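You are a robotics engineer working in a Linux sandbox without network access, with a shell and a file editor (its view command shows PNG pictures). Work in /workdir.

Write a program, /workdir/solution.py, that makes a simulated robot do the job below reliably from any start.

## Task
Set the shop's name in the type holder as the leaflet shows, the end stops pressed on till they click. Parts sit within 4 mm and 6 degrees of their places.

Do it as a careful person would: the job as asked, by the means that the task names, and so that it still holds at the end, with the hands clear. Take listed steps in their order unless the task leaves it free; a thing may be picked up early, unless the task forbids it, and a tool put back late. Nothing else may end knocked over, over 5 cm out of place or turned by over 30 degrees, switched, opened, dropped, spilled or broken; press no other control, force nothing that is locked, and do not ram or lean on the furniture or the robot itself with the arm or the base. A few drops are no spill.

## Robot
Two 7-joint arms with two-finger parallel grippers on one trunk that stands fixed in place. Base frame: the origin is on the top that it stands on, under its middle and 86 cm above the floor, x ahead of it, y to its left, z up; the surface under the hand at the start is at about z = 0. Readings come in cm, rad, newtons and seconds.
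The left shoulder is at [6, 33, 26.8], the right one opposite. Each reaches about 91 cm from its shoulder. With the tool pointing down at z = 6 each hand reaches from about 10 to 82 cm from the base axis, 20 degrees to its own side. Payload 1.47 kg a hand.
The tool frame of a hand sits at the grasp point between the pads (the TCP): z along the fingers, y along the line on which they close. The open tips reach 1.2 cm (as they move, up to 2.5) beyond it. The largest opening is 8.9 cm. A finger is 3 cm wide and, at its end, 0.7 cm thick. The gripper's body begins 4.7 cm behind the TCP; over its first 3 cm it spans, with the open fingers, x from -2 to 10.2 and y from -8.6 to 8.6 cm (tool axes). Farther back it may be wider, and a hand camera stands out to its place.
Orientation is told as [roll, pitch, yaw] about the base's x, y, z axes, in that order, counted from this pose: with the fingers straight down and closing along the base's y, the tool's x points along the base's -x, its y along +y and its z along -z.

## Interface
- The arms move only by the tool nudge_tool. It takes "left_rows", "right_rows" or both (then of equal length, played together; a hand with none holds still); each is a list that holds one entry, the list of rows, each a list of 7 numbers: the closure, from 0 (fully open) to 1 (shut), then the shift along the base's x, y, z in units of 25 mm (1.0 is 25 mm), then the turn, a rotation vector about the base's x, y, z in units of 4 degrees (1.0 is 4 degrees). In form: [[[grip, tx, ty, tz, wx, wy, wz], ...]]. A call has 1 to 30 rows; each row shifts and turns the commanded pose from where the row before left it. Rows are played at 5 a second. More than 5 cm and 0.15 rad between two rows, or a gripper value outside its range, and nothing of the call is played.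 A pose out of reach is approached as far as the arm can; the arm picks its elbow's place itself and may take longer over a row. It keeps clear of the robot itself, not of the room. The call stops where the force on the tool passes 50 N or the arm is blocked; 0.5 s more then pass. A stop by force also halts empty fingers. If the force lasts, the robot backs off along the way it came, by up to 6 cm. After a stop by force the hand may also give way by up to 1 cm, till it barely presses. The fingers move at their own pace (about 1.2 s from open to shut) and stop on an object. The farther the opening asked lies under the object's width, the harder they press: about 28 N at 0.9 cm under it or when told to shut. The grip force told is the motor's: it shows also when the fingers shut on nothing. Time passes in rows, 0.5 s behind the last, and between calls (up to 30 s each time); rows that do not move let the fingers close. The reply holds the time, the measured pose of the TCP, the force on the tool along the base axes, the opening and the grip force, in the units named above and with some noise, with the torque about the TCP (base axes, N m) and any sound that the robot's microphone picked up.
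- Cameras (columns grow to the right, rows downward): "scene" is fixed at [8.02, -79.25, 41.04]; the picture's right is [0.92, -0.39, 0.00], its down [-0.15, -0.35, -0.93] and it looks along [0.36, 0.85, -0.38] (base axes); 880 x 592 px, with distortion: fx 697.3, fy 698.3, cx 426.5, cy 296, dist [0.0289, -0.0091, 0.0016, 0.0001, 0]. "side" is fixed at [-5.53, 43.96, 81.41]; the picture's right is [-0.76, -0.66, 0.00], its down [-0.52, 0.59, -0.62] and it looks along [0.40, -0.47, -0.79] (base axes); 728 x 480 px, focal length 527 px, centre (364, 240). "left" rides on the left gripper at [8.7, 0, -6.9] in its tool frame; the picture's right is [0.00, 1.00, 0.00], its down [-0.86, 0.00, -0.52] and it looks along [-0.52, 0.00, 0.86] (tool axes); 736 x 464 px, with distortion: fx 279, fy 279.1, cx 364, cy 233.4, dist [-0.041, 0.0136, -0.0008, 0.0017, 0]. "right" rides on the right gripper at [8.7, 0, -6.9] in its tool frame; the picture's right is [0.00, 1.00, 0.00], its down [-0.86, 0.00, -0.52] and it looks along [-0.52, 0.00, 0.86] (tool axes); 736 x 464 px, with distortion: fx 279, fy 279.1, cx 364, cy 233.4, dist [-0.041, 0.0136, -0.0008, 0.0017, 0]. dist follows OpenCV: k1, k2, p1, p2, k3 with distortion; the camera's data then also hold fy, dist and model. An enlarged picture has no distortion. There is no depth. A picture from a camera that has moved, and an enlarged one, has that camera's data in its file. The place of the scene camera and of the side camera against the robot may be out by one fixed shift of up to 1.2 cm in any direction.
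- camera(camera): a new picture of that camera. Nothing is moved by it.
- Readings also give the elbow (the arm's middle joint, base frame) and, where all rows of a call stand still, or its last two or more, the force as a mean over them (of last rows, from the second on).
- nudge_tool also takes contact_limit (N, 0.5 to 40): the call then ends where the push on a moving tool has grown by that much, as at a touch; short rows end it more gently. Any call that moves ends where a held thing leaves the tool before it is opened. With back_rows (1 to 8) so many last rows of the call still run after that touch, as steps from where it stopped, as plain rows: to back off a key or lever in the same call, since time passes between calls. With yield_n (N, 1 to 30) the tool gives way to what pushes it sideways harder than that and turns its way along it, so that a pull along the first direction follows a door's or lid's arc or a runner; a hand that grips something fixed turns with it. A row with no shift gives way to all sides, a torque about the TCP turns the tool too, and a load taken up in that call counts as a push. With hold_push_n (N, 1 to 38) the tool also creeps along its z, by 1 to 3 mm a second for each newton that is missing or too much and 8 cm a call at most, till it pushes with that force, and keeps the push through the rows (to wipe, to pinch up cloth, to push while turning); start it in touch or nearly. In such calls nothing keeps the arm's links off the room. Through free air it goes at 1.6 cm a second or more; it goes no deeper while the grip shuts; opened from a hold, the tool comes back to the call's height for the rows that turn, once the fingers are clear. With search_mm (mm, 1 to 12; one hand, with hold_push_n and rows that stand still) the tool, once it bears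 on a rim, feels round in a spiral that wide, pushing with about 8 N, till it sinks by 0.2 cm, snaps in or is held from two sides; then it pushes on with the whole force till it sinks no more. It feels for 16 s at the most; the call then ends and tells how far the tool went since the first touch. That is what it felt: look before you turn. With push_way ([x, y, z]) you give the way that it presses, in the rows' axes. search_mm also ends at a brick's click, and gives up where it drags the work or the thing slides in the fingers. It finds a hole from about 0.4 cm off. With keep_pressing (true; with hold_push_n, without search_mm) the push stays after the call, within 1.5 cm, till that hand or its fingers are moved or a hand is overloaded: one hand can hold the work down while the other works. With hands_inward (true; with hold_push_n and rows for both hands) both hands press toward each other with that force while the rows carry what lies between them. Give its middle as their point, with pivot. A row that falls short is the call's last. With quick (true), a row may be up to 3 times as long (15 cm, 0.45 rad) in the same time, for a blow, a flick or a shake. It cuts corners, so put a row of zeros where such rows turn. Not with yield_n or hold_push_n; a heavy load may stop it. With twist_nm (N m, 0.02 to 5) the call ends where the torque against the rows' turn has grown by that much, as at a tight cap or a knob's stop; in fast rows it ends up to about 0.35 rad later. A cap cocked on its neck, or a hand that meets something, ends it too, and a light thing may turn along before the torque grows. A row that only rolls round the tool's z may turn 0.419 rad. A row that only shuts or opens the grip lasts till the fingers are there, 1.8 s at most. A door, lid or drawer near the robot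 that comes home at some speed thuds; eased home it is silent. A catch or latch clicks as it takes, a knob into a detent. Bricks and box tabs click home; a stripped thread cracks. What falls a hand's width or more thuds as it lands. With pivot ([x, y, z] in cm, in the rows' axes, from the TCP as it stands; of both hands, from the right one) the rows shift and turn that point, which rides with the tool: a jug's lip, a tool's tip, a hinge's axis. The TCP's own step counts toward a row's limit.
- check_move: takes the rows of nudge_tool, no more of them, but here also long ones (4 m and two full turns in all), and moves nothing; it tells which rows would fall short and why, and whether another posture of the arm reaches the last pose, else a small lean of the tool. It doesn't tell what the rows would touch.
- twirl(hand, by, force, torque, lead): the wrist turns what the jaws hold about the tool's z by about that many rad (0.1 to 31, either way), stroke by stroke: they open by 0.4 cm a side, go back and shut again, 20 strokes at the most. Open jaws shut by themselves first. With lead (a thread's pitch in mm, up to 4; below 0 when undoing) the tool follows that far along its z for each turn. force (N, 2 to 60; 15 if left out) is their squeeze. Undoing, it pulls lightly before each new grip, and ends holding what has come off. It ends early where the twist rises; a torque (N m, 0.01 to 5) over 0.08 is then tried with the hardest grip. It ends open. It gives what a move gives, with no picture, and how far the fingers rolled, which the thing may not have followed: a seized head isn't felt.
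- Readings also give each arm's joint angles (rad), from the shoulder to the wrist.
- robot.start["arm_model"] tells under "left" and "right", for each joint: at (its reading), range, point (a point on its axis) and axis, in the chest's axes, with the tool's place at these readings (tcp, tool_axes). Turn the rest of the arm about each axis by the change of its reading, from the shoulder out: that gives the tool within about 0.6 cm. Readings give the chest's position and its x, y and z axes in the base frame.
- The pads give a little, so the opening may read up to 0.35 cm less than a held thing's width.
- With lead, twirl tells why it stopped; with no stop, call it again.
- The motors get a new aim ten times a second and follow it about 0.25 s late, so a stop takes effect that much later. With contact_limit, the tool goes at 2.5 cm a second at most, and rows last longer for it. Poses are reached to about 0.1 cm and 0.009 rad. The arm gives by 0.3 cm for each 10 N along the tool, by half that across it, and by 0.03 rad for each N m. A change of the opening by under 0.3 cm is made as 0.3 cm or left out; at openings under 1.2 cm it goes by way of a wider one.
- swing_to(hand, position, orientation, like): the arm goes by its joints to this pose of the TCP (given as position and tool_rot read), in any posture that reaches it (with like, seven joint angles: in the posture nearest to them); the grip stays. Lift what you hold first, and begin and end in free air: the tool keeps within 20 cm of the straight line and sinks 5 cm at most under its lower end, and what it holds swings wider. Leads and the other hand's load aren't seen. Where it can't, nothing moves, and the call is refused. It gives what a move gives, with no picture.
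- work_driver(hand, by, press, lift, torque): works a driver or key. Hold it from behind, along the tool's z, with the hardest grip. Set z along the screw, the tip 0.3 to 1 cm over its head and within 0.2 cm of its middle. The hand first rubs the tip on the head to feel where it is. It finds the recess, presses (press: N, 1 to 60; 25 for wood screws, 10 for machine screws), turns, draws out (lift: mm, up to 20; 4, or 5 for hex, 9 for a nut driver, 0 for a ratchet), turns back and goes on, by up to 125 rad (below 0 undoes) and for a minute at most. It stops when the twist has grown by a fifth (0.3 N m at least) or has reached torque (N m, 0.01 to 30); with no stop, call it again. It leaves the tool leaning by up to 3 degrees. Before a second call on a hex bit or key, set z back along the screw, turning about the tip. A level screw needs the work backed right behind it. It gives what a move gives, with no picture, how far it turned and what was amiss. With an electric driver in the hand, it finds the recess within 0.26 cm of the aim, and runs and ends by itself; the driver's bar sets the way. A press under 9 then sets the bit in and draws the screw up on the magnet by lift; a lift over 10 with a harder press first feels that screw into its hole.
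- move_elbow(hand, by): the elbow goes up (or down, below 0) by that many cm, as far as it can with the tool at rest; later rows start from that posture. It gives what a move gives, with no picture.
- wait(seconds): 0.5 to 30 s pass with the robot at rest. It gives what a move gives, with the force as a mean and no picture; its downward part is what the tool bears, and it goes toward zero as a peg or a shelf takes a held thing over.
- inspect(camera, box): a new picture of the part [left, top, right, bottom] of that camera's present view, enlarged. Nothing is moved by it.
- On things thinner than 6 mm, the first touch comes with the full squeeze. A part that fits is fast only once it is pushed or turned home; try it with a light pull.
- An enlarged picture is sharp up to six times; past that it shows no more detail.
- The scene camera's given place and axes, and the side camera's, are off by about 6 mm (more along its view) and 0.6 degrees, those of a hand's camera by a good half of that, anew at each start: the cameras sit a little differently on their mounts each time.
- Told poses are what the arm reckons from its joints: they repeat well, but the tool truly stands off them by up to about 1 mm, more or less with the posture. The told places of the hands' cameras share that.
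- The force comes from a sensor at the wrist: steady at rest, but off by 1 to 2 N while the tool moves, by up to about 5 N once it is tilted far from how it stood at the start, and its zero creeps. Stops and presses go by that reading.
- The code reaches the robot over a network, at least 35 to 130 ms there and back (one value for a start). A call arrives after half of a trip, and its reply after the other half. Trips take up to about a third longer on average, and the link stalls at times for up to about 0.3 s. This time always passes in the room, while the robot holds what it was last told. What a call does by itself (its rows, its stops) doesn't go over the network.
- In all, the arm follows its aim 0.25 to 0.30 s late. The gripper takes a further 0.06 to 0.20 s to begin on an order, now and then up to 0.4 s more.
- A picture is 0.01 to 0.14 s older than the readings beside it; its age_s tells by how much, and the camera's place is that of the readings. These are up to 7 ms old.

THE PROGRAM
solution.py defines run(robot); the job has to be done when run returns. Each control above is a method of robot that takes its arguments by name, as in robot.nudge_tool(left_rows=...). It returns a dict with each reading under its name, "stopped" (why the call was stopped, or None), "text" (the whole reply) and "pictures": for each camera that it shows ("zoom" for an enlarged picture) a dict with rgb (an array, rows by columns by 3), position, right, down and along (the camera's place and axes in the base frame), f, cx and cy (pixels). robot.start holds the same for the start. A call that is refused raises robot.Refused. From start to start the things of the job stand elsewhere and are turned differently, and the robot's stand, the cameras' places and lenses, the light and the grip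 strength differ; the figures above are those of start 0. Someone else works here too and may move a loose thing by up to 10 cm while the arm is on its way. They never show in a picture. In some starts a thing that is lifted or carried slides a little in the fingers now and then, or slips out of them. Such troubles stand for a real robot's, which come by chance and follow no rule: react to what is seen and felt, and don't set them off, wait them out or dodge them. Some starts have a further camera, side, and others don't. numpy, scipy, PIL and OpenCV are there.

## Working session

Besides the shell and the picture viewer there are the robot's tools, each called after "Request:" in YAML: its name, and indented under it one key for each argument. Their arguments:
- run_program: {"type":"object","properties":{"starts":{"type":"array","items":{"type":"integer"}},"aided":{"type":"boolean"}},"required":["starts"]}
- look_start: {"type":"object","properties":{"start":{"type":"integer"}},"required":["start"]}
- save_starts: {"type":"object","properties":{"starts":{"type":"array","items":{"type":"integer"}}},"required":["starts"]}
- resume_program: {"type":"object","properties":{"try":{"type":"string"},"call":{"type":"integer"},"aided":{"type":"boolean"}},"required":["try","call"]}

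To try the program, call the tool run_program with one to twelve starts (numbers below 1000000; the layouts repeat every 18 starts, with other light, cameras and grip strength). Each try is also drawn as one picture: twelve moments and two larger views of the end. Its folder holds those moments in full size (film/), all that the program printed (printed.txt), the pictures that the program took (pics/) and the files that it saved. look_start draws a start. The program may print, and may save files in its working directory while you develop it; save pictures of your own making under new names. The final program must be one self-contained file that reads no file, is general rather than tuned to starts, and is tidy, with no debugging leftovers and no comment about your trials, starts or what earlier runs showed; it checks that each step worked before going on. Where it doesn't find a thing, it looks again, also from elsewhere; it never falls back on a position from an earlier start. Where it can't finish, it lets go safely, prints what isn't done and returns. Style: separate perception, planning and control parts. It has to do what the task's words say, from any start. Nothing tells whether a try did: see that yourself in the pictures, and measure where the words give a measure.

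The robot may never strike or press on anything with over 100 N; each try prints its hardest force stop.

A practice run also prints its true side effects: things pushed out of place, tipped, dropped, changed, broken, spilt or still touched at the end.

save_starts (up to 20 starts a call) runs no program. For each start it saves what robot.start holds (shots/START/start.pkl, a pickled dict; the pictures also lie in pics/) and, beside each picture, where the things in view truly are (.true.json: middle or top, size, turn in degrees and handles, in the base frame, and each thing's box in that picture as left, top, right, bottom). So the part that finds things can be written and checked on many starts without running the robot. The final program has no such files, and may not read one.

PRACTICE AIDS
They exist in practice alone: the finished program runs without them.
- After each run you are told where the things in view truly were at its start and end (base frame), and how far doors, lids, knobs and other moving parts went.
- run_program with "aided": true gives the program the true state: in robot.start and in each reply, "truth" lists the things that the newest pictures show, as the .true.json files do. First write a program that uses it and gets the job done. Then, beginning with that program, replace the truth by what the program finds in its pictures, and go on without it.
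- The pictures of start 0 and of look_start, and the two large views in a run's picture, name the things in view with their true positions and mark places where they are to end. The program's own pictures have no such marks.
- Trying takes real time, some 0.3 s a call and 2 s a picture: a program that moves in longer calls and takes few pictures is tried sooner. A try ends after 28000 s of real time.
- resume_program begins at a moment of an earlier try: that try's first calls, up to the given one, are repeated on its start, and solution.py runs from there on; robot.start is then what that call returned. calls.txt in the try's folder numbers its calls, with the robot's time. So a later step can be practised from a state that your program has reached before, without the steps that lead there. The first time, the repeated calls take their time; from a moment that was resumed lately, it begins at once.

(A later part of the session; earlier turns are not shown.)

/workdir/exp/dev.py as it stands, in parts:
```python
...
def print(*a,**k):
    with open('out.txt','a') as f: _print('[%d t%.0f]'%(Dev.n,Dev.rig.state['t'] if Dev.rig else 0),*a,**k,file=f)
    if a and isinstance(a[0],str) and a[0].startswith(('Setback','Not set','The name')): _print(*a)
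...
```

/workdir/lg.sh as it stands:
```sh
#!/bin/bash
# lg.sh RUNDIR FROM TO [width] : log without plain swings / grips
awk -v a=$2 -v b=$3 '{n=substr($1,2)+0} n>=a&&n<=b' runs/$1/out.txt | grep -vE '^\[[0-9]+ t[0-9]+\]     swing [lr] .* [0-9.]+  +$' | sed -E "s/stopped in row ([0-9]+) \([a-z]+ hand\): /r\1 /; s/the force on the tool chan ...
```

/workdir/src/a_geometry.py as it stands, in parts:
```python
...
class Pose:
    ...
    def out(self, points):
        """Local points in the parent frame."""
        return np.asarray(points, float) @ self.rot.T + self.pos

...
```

```bash
cd /workdir && python3 - <<'P'
import re,glob,numpy as np
B=[];H=[]
for f in sorted(glob.glob('runs/01[68]_*/out.txt')):
    for l in open(f):
        m=re.search(r'refit (held)? *(.+?) (True|False) share \[(.*?)\] moved \[(.*?)\] \[(.*?)\] \[(.*?)\] yaw (\S+) tilt (\S+) \| truth (.*?) err \[(.*?)\] yaw (\S+) tilt (\S+)',l)
        if m:
            a=lambda k:np.array(m[k].split(),float)
            (H if m[1] else B).append((f[5:8]+f[14:15],l.split()[0],m[2],m[3],a(4),a(5),a(6),a(11),float(m[9]),float(m[13])))
print(len(B),len(H))
print('bench shares',np.percentile([b[4].max() for b in B],[0,2,5,10,25,50]))
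for b in B:
    if b[4].max()<0.85 or np.abs(b[7][:2]).max()>0.16: print(*b)
print('held',np.percentile([b[4].max() for b in H],[0,2,5,10,25,50]), 'err',np.percentile(np.abs([b[7] for b in H]),[50,90],axis=0))
for b in H:
    if b[4].max()<0.8 or np.abs(b[7]).max()>0.25 or abs(b[8]-b[9])>3: print(*b)
P
```

```text
146 115
bench shares [0.58   0.849  0.9225 0.945  0.97   0.99  ]
0183 [156 end stop True [0.99] [0.1  0.16 0.01] [0.11 0.57 0.77] [0.23 0.13 0.05] 28.5 29.0
0183 [288 O True [0.97] [0.14 0.03 0.01] [-0.01 -0.3   0.94] [ 0.17 -0.01  0.06] 29.2 29.0
0184 [176 end stop True [1.] [-0.06  0.18 -0.  ] [-0.43  0.03  0.25] [-0.08  0.18  0.18] 32.7 33.0
0184 [193 end stop True [1.] [-0.04  0.12 -0.01] [-0.53 -0.02  0.11] [-0.07  0.18  0.17] 33.1 33.0
0184 [210 end stop True [1.] [-0.1   0.12 -0.01] [-0.25  0.   -0.16] [-0.1   0.17  0.17] 32.5 33.0
0184 [228 end stop True [0.94] [ 0.03  0.21 -0.05] [-0.26  1.54 -0.1 ] [0.02 0.23 0.14] 33.7 33.0
0184 [245 end stop True [1.] [-0.09  0.2  -0.01] [-0.14 -0.26  0.5 ] [-0.09  0.17  0.18] 32.2 33.0
0184 [539 O True [0.98] [ 0.09  0.24 -0.06] [-0.32  0.   -0.84] [0.09 0.31 0.1 ] 90.5 90.0
0185 [184 diamond True [0.84] [-0.08 -0.02 -0.  ] [ 0.29  0.44 -0.42] [-0.04 -0.14 -0.05] 0.5 0.0
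0185 [208 O True [0.75] [ 0.09 -0.03 -0.  ] [ 0.03  0.03 -0.11] [-0.01 -0.16 -0.03] 90.0 90.0
0185 [230 O True [0.99] [ 0.04  0.   -0.01] [ 0.53  0.01 -0.42] [-0.08 -0.17 -0.06] 0.5 0.0
0185 [635 diamond True [0.99] [ 0.03 -0.02  0.04] [-0.07 -0.96  0.58] [-0.03 -0.18 -0.01] 1.0 0.0
0186 [501 V True [1.] [ 0.11 -0.05 -0.  ] [0.21 0.39 0.12] [ 0.21 -0.01  0.03] 89.6 90.0
0186 [579 E True [0.58] [-0.05 -0.03 -0.  ] [ 0.09  0.03 -0.27] [-0.56 -0.81 -0.05] 0.1 0.0
0187 [167 end stop True [1.] [0.08 0.02 0.01] [-0.03 -0.5   0.03] [ 0.18 -0.    0.13] 10.7 11.0
0187 [542 E True [0.94] [-0.06 -0.02  0.02] [ 0.06 -0.86  0.46] [ 0.17  0.01 -0.03] 0.9 0.0
0187 [582 diamond True [1.] [ 0.03 -0.15  0.02] [-0.26  0.03  0.41] [ 0.22 -0.14  0.13] 11.8 12.0
held [0.77  0.83  0.877 0.894 0.965 0.99 ] err [[0.05  0.04  0.06 ]
 [0.136 0.11  0.17 ]]
0182 [403 diamond True [0.8 1. ] [-0.   -0.01  0.32] [-0.    0.05  0.  ] [ 0.07 -0.13  0.44] 17.1 15.0
0182 [613 A True [0.61 0.97] [-0.13 -0.06 -0.4 ] [ 0.01 -1.96 -0.01] [-0.03 -0.05 -0.3 ] 19.2 17.0
0182 [964 L True [0.78 0.77] [-0.    0.07  0.02] [ 0.01  0.02 -0.01] [-0.1  -0.18 -0.04] 0.3 1.0
0183 [298 O True [0.93 0.98] [-0.   -0.02  0.08] [-0.03  0.    0.  ] [ 0.27 -0.05  0.03] 0.1 0.0
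0183 [485 A True [0.99 0.99] [-0.    0.03  0.16] [-0.   -0.01  0.01] [0.14 0.11 0.26] 17.2 17.0
0183 [598 V True [0.84 1.  ] [ 0.   -0.09 -0.09] [-0.03 -0.02 -0.02] [ 0.01 -0.01  0.02] 0.1 4.0
0183 [785 E True [1. 1.] [ 0.  -0.   0.4] [ 0.   -0.02 -0.01] [0.04 0.04 0.42] 107.0 107.0
0184 [471 diamond True [0.55 0.83] [-0.01  0.    0.04] [ 0.02  5.33 -0.02] [-0.02  0.03 -0.02] 22.2 17.0
0184 [547 O True [0.76 0.98] [-0.    0.04 -0.06] [ 0.02 -0.1  -0.04] [ 0.12 -0.05  0.29] 17.2 18.0
0185 [599 L True [0.73 0.91] [-0.    0.06 -0.36] [ 0.03 -0.04  0.1 ] [-0.21 -0.03 -0.34] 0.2 0.0
0186 [801 diamond True [0.62 0.9 ] [-0.04 -0.01 -0.11] [-0.05  8.55  0.01] [-0.11 -0.06 -0.08] 8.5 1.0
0187 [588 diamond True [0.67 0.77] [-0.   -0.01  0.1 ] [-0.    0.01 -0.  ] [0.41 0.04 0.15] 0.3 1.0
```

```bash
cd /workdir && cat src/f_pieces.py
```

```text
# --------------------------------------------------------------------------
# Perception: the pose and the name of a piece
# --------------------------------------------------------------------------

RIM_WAYS = np.array([(math.cos(a), math.sin(a)) for a in np.arange(32) * math.pi / 16])
BEVEL = 0.038
BOX_TURNS = np.round(Rotation.create_group("O").as_matrix())


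def box_edge_model():
    """Points on the edges of the box of half size 1, their directions and the normals of their two faces."""
    points, ways, faces = [], [], []
    for axis, a, b in itertools.product(range(3), (-1, 1), (-1, 1)):
        way, first, second = np.roll(np.eye(3), -axis, axis=0)
        for along in np.linspace(-0.85, 0.85, 12):
            points.append(along * way + a * first + b * second)
            ways.append(way)
            faces.append((a * first, b * second))
    return np.array(points), np.array(ways), np.array(faces)


EDGE_POINTS, EDGE_WAYS, EDGE_FACES = box_edge_model()


class Sight:
    """A close view of one piece, with the outline of its patch of brass or black; hull is None without one.

    reach tells how far the patch goes in each direction, cut where it runs into one of the ignored boxes.
    """

    def __init__(self, view, place, dark, blockers, ignored=()):
        self.view, self.blockers = view, blockers
        self.scale = view.scale(place)
        self.colours = Colours(view, 1.8 if dark else 1.0, ignored)
        self.hull = self._patch(self.colours.black if dark else self.colours.brass, view.project(place), dark)
        if self.hull is not None:
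            self.middle = (self.hull.min(0) + self.hull.max(0)) / 2
            self.reach = (self.hull @ RIM_WAYS.T).max(0)
            border = cv2.dilate(self.colours.ignored.astype(np.uint8), np.ones((9, 9), np.uint8))
            columns, rows = self.hull[(self.hull @ RIM_WAYS.T).argmax(0)].astype(int).T
            self.cut = border[rows, columns] > 0

    def _patch(self, mask, pixel, dark):
        size = int(self.scale * (0.3 if dark else 0.02)) | 1
        mask = cv2.morphologyEx(mask.astype(np.uint8), cv2.MORPH_OPEN, np.ones((size, size), np.uint8))
        _, labels = cv2.connectedComponents(cv2.dilate(mask, np.ones((5, 5), np.uint8)))
        points, labels = np.c_[columns, rows].astype(np.float32), labels[rows, columns]
        close = np.linalg.norm(points - pixel, axis=1) < 1.3 * self.scale
        if close.sum() < 0.25 * self.scale ** 2:
            return None
        main = labels == np.bincount(labels[close]).argmax()
        core = points[main & (np.linalg.norm(points - pixel, axis=1) < 2.2 * self.scale)]
        away = np.linalg.norm(points - (core.min(0) + core.max(0)) / 2, axis=1) / self.scale
        strays = np.isin(labels, np.unique(labels[away > 2.1])) & ~main
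        return cv2.convexHull(points[(away < 2.1) & ~strays & (main | (not dark))])[:, 0].astype(float)

    def shows(self, points):
        return self.view.shows(points) & ~self.blockers.hide(self.view.pose.pos, points)


def meeting_point(sights, prior):
    """Where the rays through the middles of the patches meet."""
    matrix, target = np.eye(3) * 0.01, prior * 0.01
    for sight in sights:
        ray = sight.view.rays(sight.middle)[0]
        across = np.eye(3) - np.outer(ray, ray)
        matrix, target = matrix + across, target + across @ sight.view.pose.pos
    return np.linalg.solve(matrix, target)


def boxes_from_outlines(sights, place, size_spread):
    """The few boxes (pose, half sizes) that best explain the outlines, tried from many orientations."""
    leans = [(0, 0, 0)] + [(0.45 * math.cos(a), 0.45 * math.sin(a), 0) for a in np.arange(6) * math.pi / 3]
    starts = [turn_vector(turn(lean) @ yaw(k * math.pi / 8)) for lean in leans for k in range(4)]
    x = np.array([(*place, *start, 1.0, 1.0, 1.0) for start in starts])
    prior, stiffness = x.copy(), np.diag(1 / np.array([0.3] * 3 + [3.0] * 3 + [size_spread] * 3) ** 2)

    def misfits(trials):
        rots = Rotation.from_rotvec(trials[:, 3:6]).as_matrix()
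        corners = np.einsum("nij,nkj->nki", rots, CORNERS * trials[:, None, 6:]) + trials[:, None, :3]
        beyond = np.hstack([((s.view.project(corners) @ RIM_WAYS.T).max(1) - s.reach) / s.scale for s in sights])
        return np.where(np.hstack([s.cut for s in sights]), np.minimum(beyond, 0), beyond)

    for soft in np.geomspace(0.2, 0.06, 22):
        trials = x[:, None] + np.vstack([np.zeros(9), np.eye(9) * 0.003])
        values = misfits(trials.reshape(-1, 9)).reshape(len(x), 10, -1)
        r, jac = values[:, 0], (values[:, 1:] - values[:, :1]) / 0.003
        weighted = jac / (soft ** 2 + r ** 2)[:, None]
        slope = weighted @ r[..., None] + stiffness @ (x - prior)[..., None]
        x = x - np.linalg.solve(weighted @ np.swapaxes(jac, 1, 2) + stiffness + 5 * np.eye(9), slope)[..., 0]
    boxes = []
    for best in x[np.argsort(np.log1p((misfits(x) / 0.06) ** 2).sum(1))]:
        pose = Pose(turn(best[3:6]), best[:3])
        if all(np.abs(other.rot.T @ pose.rot).max(1).min() < 0.99 for other, _ in boxes):
            boxes.append((pose, best[6:]))
    return boxes[:3]


@functools.cache
def glyph_image(name, step, extent):
    """A letter as seen from straight ahead; rows run up y."""
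    size = 2 * np.round(np.array(extent) / step).astype(int) + 1
    image = np.zeros(size[::-1] * 8, np.uint8)
    lines = [np.round((np.array(line) / step + size / 2) * 8 - 0.5).astype(np.int32) for line in STROKES[name]]
    cv2.polylines(image, lines, False, 255, int(round(8 * STROKE_WIDTH / step)))
    return cv2.resize(image, tuple(size), interpolation=cv2.INTER_AREA).astype(np.float32) / 255


@functools.cache
def glyph_edges(name):
    """Points (x, y) on a letter's outline and their directions."""
    image = (glyph_image(name, 0.01, (1.2, 1.2)) > 0.5).astype(np.uint8)
    rings = [ring[:, 0] / 100 - 1.2 for ring in cv2.findContours(image, cv2.RETR_LIST, cv2.CHAIN_APPROX_NONE)[0]]
    ways = [np.roll(ring, -5, 0) - np.roll(ring, 5, 0) for ring in rings]
    return np.vstack(rings)[::16], unit_rows(np.vstack(ways)[::16])


def piece_edges(sight, pose, half, name):
    """A piece's edge points as shares of its half sizes, their directions and which of them this sight shows."""
    points, ways, eye = EDGE_POINTS * half, EDGE_WAYS, pose.into(sight.view.pose.pos)
    seen = np.einsum("pfi,pi->pf", EDGE_FACES, unit_rows(eye - points)).max(1) > 0.05
    if name == STOP:
        points[points[:, 2] > STOP_SEAM, 1] *= 0.96
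    elif name is not None and eye[2] > half[2] + 1:
        outline, along = glyph_edges(name)
        for level in half[2] + np.array([0.0, 0.5, 1.0]) * RELIEF:
            through = (points + (eye - points) * ((level - points[:, 2:]) / (eye[2] - points[:, 2:])))[:, :2]
            seen &= np.linalg.norm(through[:, None] - outline, axis=2).min(1) > 0.11
        points = np.vstack([points, np.c_[outline, np.full(len(outline), half[2] + RELIEF + BEVEL)]])
        ways = np.vstack([ways, np.c_[along, np.zeros(len(along))]])
        seen = np.r_[seen, np.full(len(outline), facing(sight, pose, half) > 0.4)]
        points[len(EDGE_POINTS):, :2] *= half[:2] / (half[:2] - BEVEL)
    return points / half, ways, seen & sight.shows(pose.out(points))


def fit_box(sights, pose, half, name=None, slack=0.15, size_spread=0.001, shift_spread=0.05, freedom=np.ones(6),
            axes=np.eye(3)):
    """A box moved till its edges lie on those of the pictures, each of which may be out by a small shift.

    freedom scales how far it may shift along and turn about the given axes. Returns its pose, its half
    sizes and the share of its edges that was found.
    """
    models = [piece_edges(sight, pose, half, name) for sight in sights]
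    to_camera = [sight.view.pose.inv() for sight in sights]

    def moved(x):
        return pose.nudged(np.r_[axes @ x[:3], axes @ x[3:6]])

    def outline(x, k):
        points, ways, seen = models[k]
        placed = to_camera[k] @ moved(x)
        return placed.out(points * (x[6:9] - BEVEL)) + (*x[9 + 2 * k:11 + 2 * k], 0.0), ways @ placed.rot.T, seen

    scale = np.mean([sight.scale for sight in sights])
    reaches = [max(4, int(slack * scale * k)) for k in (1.0, 0.7, 0.45, 0.3)] + [4]
    spread = [*(slack * np.asarray(freedom)), *[size_spread] * 3, *[shift_spread] * 2 * len(sights)]
    x, share = fit_edges([sight.view for sight in sights], outline, np.r_[np.zeros(6), half, np.zeros(2 * len(sights))],
                         spread, reaches, lambda slopes, k: np.linalg.norm(slopes, axis=2), 0.025, 0.04 * scale)
    return moved(x), x[6:9], share


def track_piece(sight, pose, name, slack, freedom, axes):
    """The pose of a known piece that lies within slack of this one, from one sight, and how well it fits."""
    fit = functools.partial(fit_box, [sight], half=body_half(name), name=name, shift_spread=0.01, freedom=freedom, axes=axes)
    pose = max((fit(pose, slack=reach) for reach in (slack / 2, slack)), key=lambda found: found[2])[0]
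    pose, _, share = fit(pose, slack=0.1)
    return pose, share


def facing(sight, pose, half):
    """The cosine of the angle under which a sight sees the +z face of a box."""
    return unit(pose.into(sight.view.pose.pos) - EZ * half[2])[2]


def face_patch(sight, pose, level, image, extent, step):
    """An image on the plane z = level of a pose, as seen from straight ahead; rows run up y."""
    x, y = np.meshgrid(*(np.arange(-round(e / step), round(e / step) + 1) * step for e in extent))
    points = pose.out(np.dstack([x, y, np.full(x.shape, level)]))
    return sight.view.sample(image.astype(np.float32), sight.view.project(points))


def face_sights(sights, pose, half):
    """The sights that show the +z face of a box, each with a weight."""
    points = pose.out([(0.7 * x * half[0], 0.7 * y * half[1], half[2] + 0.05) for x in (-1, 0, 1) for y in (-1, 0, 1)])
    turned_to = [(sight, min(1.0, (facing(sight, pose, half) - 0.2) / 0.35)) for sight in sights]
    return [(sight, weight * np.clip(3 * sight.shows(points).mean() - 1.5, 0, 1))
            for sight, weight in turned_to if weight > 0]


def letter_match(sight, pose, name, leeway=0.16):
    """How well a letter, the right way up, matches the face of a piece at about this pose."""
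    extent = (round(WIDTHS[name] / 2 - 0.04, 2), 1.0)
    patch = face_patch(sight, pose, body_half(name)[2] + RELIEF, sight.view.log[..., 1], np.add(extent, leeway), 0.04)
    return cv2.matchTemplate(patch, glyph_image(name, 0.04, extent), cv2.TM_CCOEFF_NORMED).max()


def letter_scores(shown, pose, half):
    """How well each letter, the right way up, explains the +z face of a box."""
    scores = dict.fromkeys(STROKES, 0.0)
    trust = min(1.0, sum(weight for _, weight in shown)) / max(sum(weight for _, weight in shown), 1e-6)
    for sight, weight in shown:
        bare = face_patch(sight, pose, half[2], sight.colours.brass, 0.8 * half[:2], 0.1).mean()
        for name in STROKES:
            match = letter_match(sight, pose.shifted(pose.rot[:, 2] * (half - body_half(name))[2]), name) * (bare < 0.85)
            scores[name] += trust * weight * 20 * (match - 0.45)
    return scores


def shows_piece(sight, pose, name):
    """Whether a sight shows this piece face up within a few millimetres of a pose."""
    if name == STOP:
        return face_patch(sight, pose, body_half(STOP)[2], sight.colours.brass | sight.colours.wood, (0.8, 0.8), 0.1).mean() < 0.3
    return letter_match(sight, pose, name, 0.24) > 0.55


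def stop_marks(shown, pose, half):
    """Evidence for a hole in the +z face of a box, and for a seam across that face on its +y side."""
    hole = seam = 0.0
    for sight, weight in shown:
        patch = face_patch(sight, pose, half[2], sight.view.log[..., 1], (0.8, 0.8), 0.02)
        radius = np.hypot(*np.meshgrid(*[np.linspace(-0.8, 0.8, 81)] * 2))
        around = np.percentile(patch[(radius > 0.5) & (radius < 0.7)], 30)
        hole += weight * np.clip((around - np.percentile(patch[radius < 0.28], 40)) / 0.06 - 2, -2, 5)
        ridge = np.abs(np.convolve(patch.mean(1), (-1, -1, 2, 2, -1, -1), "same"))[4:-4] / 4
        line = ridge[np.abs(np.linspace(-0.72, 0.72, 73) - STOP_SEAM) < 0.11].max()
        seam += weight * np.clip(line / (np.percentile(ridge, 70) + 0.002) / 1.5 - 2, -1, 3)
    return hole, seam


class Reading:
    """What a piece is and how it lies, from all its sights.

    share tells how well its box fits. sure is False while the face that settles its name or its way up
    has not been seen; wanted is then the direction from which that face would show.
    """

    def __init__(self, sights, place, dark):
        boxes = boxes_from_outlines(sights, meeting_point(sights, place), 0.02 if dark else 0.1)
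        fits = [fit_box(sights, *box, size_spread=0.015 if dark else 0.1) for box in boxes]
        pose, half, self.share = max(fits, key=lambda fit: fit[2])
        turned = [(pose @ Pose(rot), np.abs(rot.T) @ half) for rot in BOX_TURNS]
        shown = [face_sights(sights, *box) for box in turned]
        options = self._stop_options(turned, shown) if dark else self._letter_options(turned, shown)
        options = [(score - 0.8 * np.log1p(((turned[k][1] - body_half(name)) / 0.025) ** 2).sum(), name, k)
                   for score, name, k in options]
        score, self.name, best = max(options)
        pose = turned[best][0]
        rival = max(s for s, name, k in options if name != self.name or not self._same(pose, turned[k][0]))
        seen = sum(weight for _, weight in shown[best])
        self.margin = score - rival
        self.sure = self.margin > 2.0 and (dark or (seen > 0.4 and score > 0))
        self.wanted = pose.rot[:, 2] * (-1 if dark else 1)
        self.pose, _, self.share = fit_box(sights, pose, body_half(self.name), self.name, 0.12)

    def _same(self, pose, other):
        """Whether two orientations agree; a near-square outline is settled later, in the grip."""
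        axes = np.diag(pose.rot.T @ other.rot)
        return axes[2] > 0.5 and (self.name in (STOP, "O") or axes[1] > 0.5
                                  or (axes[1] < -0.5 and self.name in SAME_UPSIDE_DOWN))

    @staticmethod
    def _letter_options(turned, shown):
        return [(score, name, k) for k, box in enumerate(turned) for name, score in letter_scores(shown[k], *box).items()]

    @staticmethod
    def _stop_options(turned, shown):
        holes, seams = np.array([stop_marks(sights, *box) for sights, box in zip(shown, turned)]).T
        ups, normals = (np.array([pose.rot[:, axis] for pose, _ in turned]) for axis in (1, 2))
        return [(holes[normals @ top < -0.5].mean() + seams[ups @ top > 0.5].sum(), STOP, k)
                for k, top in enumerate(normals)]
```

```bash
cd /workdir && ./lg.sh 018_start3 326 351 150; echo; ./lg.sh 018_start3 660 690 150; echo; ./lg.sh 018_start7 512 556 150
```

```text
[326] nudge l [ 23.24 -11.91 5.74] F [0.2 0.3 0. ] op 2.73 0.0 
[327] nudge l [ 23.3 -11.83 11.31] F [0.2 0.4 0. ] op 2.73 0.0 
[328] shows O True 0.88 | o e [ 0.1 -0.03 -0.09] yaw 10.0 tilt 0
[328] MOVE R right [ 27.32 -38.04 2.47] up [ 0.14 -0.14 0.98] -> slot [ 24.29 -11.74 3.25] ax1 op3.3 cost 1.2 tilt 12/0 cpu 53
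[333] nudge r [ 25.59 -38.25 10.19] F [0.4 0.6 0. ] op 3.27 0.1 
[334] refit R True share [0.98] moved [-0.07 0.05 0.01] [ 0.44 -0.18 -0.5 ] [ 27.24 -37.99 2.49] yaw 49.0 tilt 11.8 | r e [0.02 0.11 0.18] yaw 49.0 ti
[335] nudge r {cl: 6} [ 25.82 -38.44 7.76] F [0.4 0.8 0. ] op 3.27 0.0 
[336] nudge r {cl: 4} [ 26.08 -38.81 4.81] F [0.5 0.7 0. ] op 3.27 0.0 
[337] nudge r [ 26.17 -38.84 4.67] F [0.2 0.7 0.2] op 2.08 28.0 
[338] nudge r [ 25.54 -38.26 10.2 ] F [ 0.4 0.6 -0.8] op 2.08 27.4 
[338] swing refused [ 0.04 -0.42 0.11 2.81 -1.39 0.09 -0.51] [-0.76 -0.38 0.22 2.8 -2.77 -0.58 1.45]
[339] swing refused [ 0.04 -0.42 0.11 2.81 -1.39 0.09 -0.51] [-0.38 -0.4 0.19 2.8 -2.1 -0.26 0.49]
[343] refit held R True share [0.95 0.92] moved [0. 0.03 0.03] [ 0.04 -0.09 -0.01] [ 24.15 -11.69 8.77] yaw -169.6 tilt 0.2 | r e [-0.15 0.01 0.17] ya
[344] holder share 1.00
[344] holder here True [-0. 0.01 0.18] 0.05
[344] drop 0.0
[345] nudge r {cl: 6} [ 25.54 -11.54 8.38] F [ 0.4 0.7 -0.5] op 2.08 27.7 
[345] piece in holder [3.17 0. 2.63]
[346] nudge r {cl: 3} [ 25.61 -11.5 5.99] F [0.6 0.8 0.3] op 2.08 28.3 r20 TOUCH
[346] piece in holder [ 3.09 -0.03 0.24]
[347] nudge r {push: 5, s: 2.5} [ 25.49 -11.6 5.98] F [0.6 0.1 6.8] op 2.08 27.9 ["right joints allow a turn about the tool's z of: [6.283, -0.698]"]
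[347] piece in holder [3.24 0.02 0.24]
[348] nudge r {push: 5, s: 2} [ 25.4 -11.66 5.99] F [ 1.9 -1.7 5. ] op 2.08 27.9 ["right joints allow a turn about the tool's z of: [6.283, -1.396]"]
[348] piece in holder [ 3.33 -0.01 0.25]
[349] nudge r {push: 5, s: 4} [ 25.61 -11.63 5.98] F [-1.8 4.2 1.8] op 2.08 27.7 ["right joints allow a turn about the tool's z of: [6.283, -1.396]"]
[349] piece in holder [3.09 0.05 0.23]
[349] Setback: the R didn't go into the channel.
[350] nudge r [ 25.58 -11.92 10.31] F [ 0.6 0.6 -1.3] op 2.08 28.1 

[661] READ False None False [32.04 60.96 1.1 ] yaw 0.0 tilt 0.0 | diamond e [-9.56 50.06 0.6 ] yaw 29.0 tilt 90
[665] READ False None False [35.42 61.14 1.1 ] yaw 0.0 tilt 0.0 | t e [ 7.62 37.24 -1. ] yaw -90.0 tilt 0
[669] READ False None False [38.78 61.15 1.1 ] yaw 0.0 tilt 0.0 | t e [10.98 37.25 -1. ] yaw -90.0 tilt 0
[669] SURVEYED ['N', 'T', 'L', 'diamond', 'E'] 2 904
[669] MOVE E left [31.53 3.48 1.05] up [-0. 0. 1.] -> slot [ 31.41 -10.45 3.25] ax1 op3.3 cost 1.3 tilt 0/0 cpu 79
[672] nudge l [32.21 4.15 9.01] F [-0.1 1. -0.5] op 3.27 0.0 
[673] refit E True share [0.99] moved [-0.01 -0.07 -0.01] [-0.36 0.96 -0.25] [31.52 3.4 1.04] yaw -134.1 tilt 1.0 | e e [ 0.12 -0.1 -0.06] yaw -134.0 
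[674] nudge l {cl: 6} [32.33 4.14 6.46] F [ 0.1 0.8 -0.4] op 3.27 0.1 
[675] nudge l {cl: 4} [32.29 4.17 3.47] F [ 0.1 0.5 -0.5] op 3.27 0.0 
[676] nudge l [32.28 4.17 3.46] F [ 0. 0.7 -0.4] op 2.08 27.7 
[677] nudge l [32.26 4.09 9.01] F [-0.1 0.6 -0.9] op 2.08 27.4 
[679] refit held E True share [0.89 0.88] moved [-0. -0.02 -0.04] [ 0.06 0.03 -0.01] [ 31.35 -10.51 8.67] yaw -169.8 tilt 0.1 | e e [-0.05 -0.01 0.17]
[680] holder share 1.00
[680] holder here True [ 0. -0.04 0.17] 0.11
[680] drop 0.0
[681] nudge l {cl: 6} [ 32.68 -10.21 8.33] F [ 0.2 0.1 -0.7] op 2.08 28.7 
[681] piece in holder [-4.09 0.01 2.59]
[682] nudge l {cl: 3} [ 32.76 -10.29 5.91] F [-0.1 0.6 0.6] op 2.08 27.5 r22 TOUCH
[682] piece in holder [-4.16 0.1 0.17]
[683] nudge l {push: 5, s: 2.5} [ 32.5 -10.19 5.91] F [0.1 2.2 4.1] op 2.08 27.8 ["left joints allow a turn about the tool's z of: [1.745, -5.585]"]
[683] piece in holder [-3.88 0.02 0.18]
[684] nudge l {push: 5, s: 2} [ 32.37 -10.18 5.93] F [ 1.9 -1.6 1.6] op 2.08 27.8 ["left joints allow a turn about the tool's z of: [1.745, -5.585]"]
[684] piece in holder [-3.75 0.01 0.21]
[685] nudge l {push: 5, s: 4} [ 32.35 -10.24 5.89] F [ 7. -4.2 5.6] op 2.08 27.8 ["left joints allow a turn about the tool's z of: [1.745, -5.76]"]
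[685] piece in holder [-3.72 0. 0.17]
[685] Setback: the E didn't go into the channel.
[686] nudge l [31.82 -9.72 9.75] F [ 0.3 0.6 -1.1] op 2.08 27.9 
[689] nudge l {cl: 6} [35.02 2.2 5.05] F [ 0.4 0.5 -0.7] op 2.08 27.9 
[690] nudge l {cl: 3} [35.03 2.17 3.7 ] F [ 0.4 0.7 -0.2] op 2.08 28.0 r14 TOUCH

[512] nudge l {cl: 3} [ 39.11 -16.54 6.43] F [ 1.1 0.4 -1. ] op 2.08 28.0 r20 TOUCH
[512] piece in holder [-4.14 0.07 0.5 ]
[513] nudge l {push: 5, s: 2.5} [ 39.2 -16.38 5.86] F [-0.5 -2.1 4.4] op 2.08 28.2 ["left joints allow a turn about the tool's z of: [4.712, -2.443]"]
[513] piece in holder [-4.25 0.02 -0.06]
[514] nudge l [ 39.21 -16.4 5.87] F [-0.1 -3.4 2.6] op 2.08 28.2 
[515] nudge l {cl: 3} [ 39.2 -16.38 5.87] F [ 1.5 -1. 0.6] op 2.08 27.6 r4 TOUCH
[515] piece in holder [-4.26 0. -0.06]
[516] nudge l [ 39.2 -16.38 5.87] F [ 1.3 0. -0.2] op 2.72 0.0 
[517] nudge l [ 39.19 -16.21 11.45] F [ 1.4 -0.2 -0.1] op 2.72 0.1 
[518] shows E False 0.47 | e e [-0.44 -0.14 -0.15] yaw -172.0 tilt 0
[519] nudge r [ 32.98 -51.99 24.02] F [-0.7 0.8 -0.2] op 8.84 0.1 
[523] shows E False 0.37 | e e [-0.44 -0.1 -0.05] yaw -172.0 tilt 0
[525] shows E False 0.35 | e e [-0.44 -0.1 -0.05] yaw -172.0 tilt 0
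[527] shows E False 0.23 | e e [-0.44 -0.1 -0.05] yaw -172.0 tilt 0
[529] shows E False 0.37 | e e [-0.44 -0.1 -0.05] yaw -172.0 tilt 0
[533] reading 2 L share 0.53 margin 0.0 False [ 38.44 -16.56 3.4 ] yaw -172.3 tilt 148.3 | e e [ 0.23 0.09 -0.09] yaw -172.0 tilt 0
[535] reading 3 L share 0.62 margin 0.0 False [ 38.45 -16.65 3.6 ] yaw -171.7 tilt 146.6 | e e [0.24 0. 0.12] yaw -172.0 tilt 0
[537] reading 4 L share 0.57 margin 0.0 False [ 38.47 -16.69 3.59] yaw -171.9 tilt 148.5 | e e [ 0.26 -0.04 0.11] yaw -172.0 tilt 0
[539] reading 5 E share 0.96 margin 3.0 True [ 38.43 -16.57 3.33] yaw -172.5 tilt 0.6 | e e [0.23 0.03 0.03] yaw -172.0 tilt 0
[539] READ True E True [ 38.43 -16.57 3.25] yaw -172.5 tilt 0.0 | e e [ 0.23 0.03 -0.05] yaw -172.0 tilt 0
[539] Setback: the E doesn't show in its place.
[539] MOVE E right [ 38.43 -16.57 3.25] up [-0. -0. 1.] -> slot [ 37.76 -16.7 3.25] ax1 op3.3 cost 1.9 tilt 0/0 cpu 52
[541] nudge r [ 39.42 -16.43 11.32] F [-0.7 0.7 -0.3] op 3.31 0.1 
[542] refit E True share [0.94] moved [-0.06 -0.02 0.02] [ 0.06 -0.86 0.46] [ 38.37 -16.59 3.27] yaw -172.0 tilt 0.9 | e e [ 0.17 0.01 -0.03] yaw -172
[543] nudge r {cl: 6} [ 39.23 -16.49 8.85] F [-0.9 0.7 0. ] op 3.31 0.1 
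[544] nudge r {cl: 4} [ 39.3 -16.47 5.82] F [-0.7 0.7 -0.2] op 3.31 0.1 
[545] nudge r [ 39.31 -16.47 5.84] F [-0.7 0.5 0.1] op 2.08 27.5 
[546] nudge r [ 39.29 -16.45 11.38] F [-0.7 0.8 -0.9] op 2.08 27.4 
[548] refit held E True share [0.97 0.93] moved [-0. -0. 0.01] [-0.01 -0.01 0.01] [ 37.82 -16.68 8.8 ] yaw -172.4 tilt 0.2 | e e [0.12 0.02 0. ] yaw -
[549] holder share 1.00
[549] holder here True [0. 0.06 0.04] -0.09
[549] drop 0.0
[550] nudge r {cl: 6} [ 39.06 -16.53 8.53] F [-0.7 0.6 -1. ] op 2.08 28.1 
[551] nudge r {cl: 3} [ 39.14 -16.5 5.84] F [-0.3 0.6 0. ] op 2.08 28.3 r24 TOUCH
[551] piece in holder [-4.26 -0.03 0.06]
[552] nudge r [ 39.03 -16.51 5.92] F [-0.6 0.6 -0.8] op 2.08 27.8 
[553] nudge r {cl: 3} [ 38.58 -16.57 5.95] F [ 0.3 1. -0.9] op 2.08 28.2 r10 TOUCH
[553] piece in holder [-3.71 -0.03 0.17]
[554] nudge r [ 38.6 -16.57 5.95] F [-0.6 0.7 -0.4] op 2.72 0.1 
[555] nudge r [ 38.58 -16.58 11.49] F [-0.6 0.7 -0.3] op 2.72 0.0 
[556] shows E True 0.90 | e e [ 0.25 0.05 -0.09] yaw -172.0 tilt 0
[556] MOVE L right [ 32.56 -48.05 2.35] up [ 0. -0. 1.] -> slot [ 39.24 -16.5 3.25] ax1 op3.3 cost 3.9 tilt 15/15 cpu 55
```

```bash
cd /workdir && for a in "5 283" "5 516" "2 345" "4 190" "4 207"; do set -- $a; echo "== $1"; ./lg.sh 018_start$1 $(($2-18)) $2 150 | grep -vE "reading|swing refused|shows|piece in" | tail -11; done
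```

```text
== 5
[271] nudge l [24.46 27.56 9.93] F [-0.3 -0.4 -0.4] op 3.33 0.2 
[272] refit R True share [0.98] moved [-0.03 0.03 0.01] [ 0.35 0.05 -0.18] [24.72 27.26 2.32] yaw -169.7 tilt 9.5 | r e [ 0. -0.04 0.12] yaw -170.0 ti
[273] nudge l {cl: 6} [24.49 27.41 7.47] F [-0.2 -0.4 0.2] op 3.33 0.0 
[274] nudge l {cl: 4} [24.52 27.26 4.39] F [-0.3 -0.4 0. ] op 3.33 0.0 
[275] nudge l [24.52 27.26 4.38] F [-0.4 -0.6 0.1] op 0.0 21.3 
[276] nudge l [24.52 27.26 4.38] F [-0.3 -0.5 0.1] op 3.29 0.0 
[277] nudge l [24.43 27.44 9.92] F [-0.3 -0.2 -0.1] op 3.29 0.1 
[278] nudge l [24.42 27.45 9.89] F [-0.2 -0.2 -0.1] op 8.86 0.1 
[283] READ False R True [24.72 27.26 2.32] yaw -169.7 tilt 9.5 | r e [2.3 1.96 0.22] yaw -175.0 tilt 0
[283] Setback: the fingers didn't get round the R.
[283] SURVEY {}
== 5
[498] nudge l {cl: 6} [17.22 32.4 7.98] F [-0.4 -0.5 0.3] op 3.29 0.1 
[499] nudge l {cl: 4} [17.23 32.39 8. ] F [-0.5 -0.4 0.3] op 3.29 0.0 
[500] nudge l [17.27 32.39 11.91] F [-0.6 -0.4 0.3] op 3.29 0.1 
[501] nudge l [17.27 32.39 11.9 ] F [-0.5 -0.5 0.1] op 8.89 0.0 
[516] READ True E False [18.17 32.71 0.79] yaw 50.4 tilt 90.0 | e e [-0.03 -0.02 -0.01] yaw -164.0 tilt 90
[516] Setback: the fingers didn't get round the E.
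[516] MOVE E left [18.17 32.71 0.79] up [ 1. -0. 0.] -> stage [38. 40. 0.79] ax1 op3.3 cost 2.7 tilt 30/30 cpu 65
== 2
[333] nudge l [12.04 23.43 8.85] F [-1.2 1.6 -0.7] op 3.28 0.1 
[334] refit diamond True share [0.99] moved [-0.02 0.05 -0.01] [ 0. 1.06 -0.09] [12.64 23.45 1.04] yaw -179.6 tilt 1.1 | diamond e [-0.06 -0.05 -0.06]
[335] nudge l {cl: 6} [12.02 23.43 6.29] F [-1.2 1.7 -0.8] op 3.28 0.0 
[336] nudge l {cl: 4} [12. 23.43 5.94] F [-1.3 2. -0.6] op 3.28 0.1 
[337] nudge l [12.01 23.5 11.45] F [-1. 1.8 -0.8] op 3.28 0.1 
[338] nudge l [12.04 23.46 11.41] F [ 0.4 0.3 -1.6] op 8.88 0.0 
[345] READ True diamond True [12.65 23.43 1.05] yaw -179.6 tilt 0.0 | diamond e [-0.05 -0.07 -0.05] yaw -180.0 tilt 0
[345] Setback: the fingers didn't get round the diamond.
[345] MOVE diamond right [ 26.79 -37.88 1.05] up [ 0. -0. 1.] -> stage [ 38. -32. 1.05] ax0 op2.5 cost 2.2 tilt 0/0 cpu 66
== 4
[175] nudge r [ 8.9 -23.35 8.45] F [-1. 0.2 -0.5] op 3.15 0.0 
[176] refit end stop True share [1.] moved [-0.06 0.18 -0. ] [-0.43 0.03 0.25] [ 12.32 -25.92 1.58] yaw -29.7 tilt 32.7 | end stop err [-0.08 0.18 0.1
[177] nudge r {cl: 6} [ 10.06 -23.94 6.3 ] F [-0.9 0.3 -0.5] op 3.15 0.1 
[178] nudge r {cl: 4} [ 11.04 -24.5 4.31] F [-1. 0.4 -0.5] op 3.15 0.0 
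[179] nudge r [ 8.47 -23.01 8.93] F [-0.9 0.3 -0.7] op 3.15 0.0 
[180] nudge r [ 8.47 -23. 8.91] F [-0.9 0.3 -0.6] op 8.87 0.1 
[190] READ True end stop True [ 12.37 -26.04 1.58] yaw -30.2 tilt 32.8 | end stop err [-0.03 0.06 0.18] yaw 150.0 tilt 33
[190] Setback: the fingers didn't get round the end stop.
[190] MOVE end stop right [ 12.37 -26.04 1.58] up [ 0.54 -0. 0.84] -> stage [ 36. -20. 1.] ax0 op3.2 cost 3.1 tilt 36/15 cpu 37
== 4
[190] MOVE end stop right [ 12.37 -26.04 1.58] up [ 0.54 -0. 0.84] -> stage [ 36. -20. 1.] ax0 op3.2 cost 3.1 tilt 36/15 cpu 37
[192] nudge r [ 8.48 -23.83 8.56] F [0.8 2.8 1.2] op 3.19 0.7 
[193] refit end stop True share [1.] moved [-0.04 0.12 -0.01] [-0.53 -0.02 0.11] [ 12.33 -25.92 1.57] yaw -29.8 tilt 33.1 | end stop err [-0.07 0.18 0
[194] nudge r {cl: 6} [ 9.55 -24.32 6.51] F [-0.5 4.1 0.8] op 3.15 0.0 
[195] nudge r {cl: 4} [ 9.62 -24.34 6.33] F [ 0.1 1.2 -0.6] op 3.19 0.2 r3 TOUCH
[196] nudge r [ 6.99 -22.95 11.01] F [-0.8 0.4 -0.2] op 3.19 0.0 
[197] nudge r [ 7. -22.96 10.99] F [-0.6 0.5 -0.3] op 8.83 0.0 
[205] READ True end stop True [ 12.41 -26.05 1.57] yaw -29.7 tilt 32.3 | end stop err [0.01 0.05 0.17] yaw 150.0 tilt 33
[205] Setback: the fingers didn't get round the end stop.
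[205] MOVE end stop right [ 12.41 -26.05 1.57] up [ 0.53 -0.01 0.85] -> stage [34. -6. 1.] ax0 op3.2 cost 3.9 tilt 32/0 cpu 42
[205] no route
```

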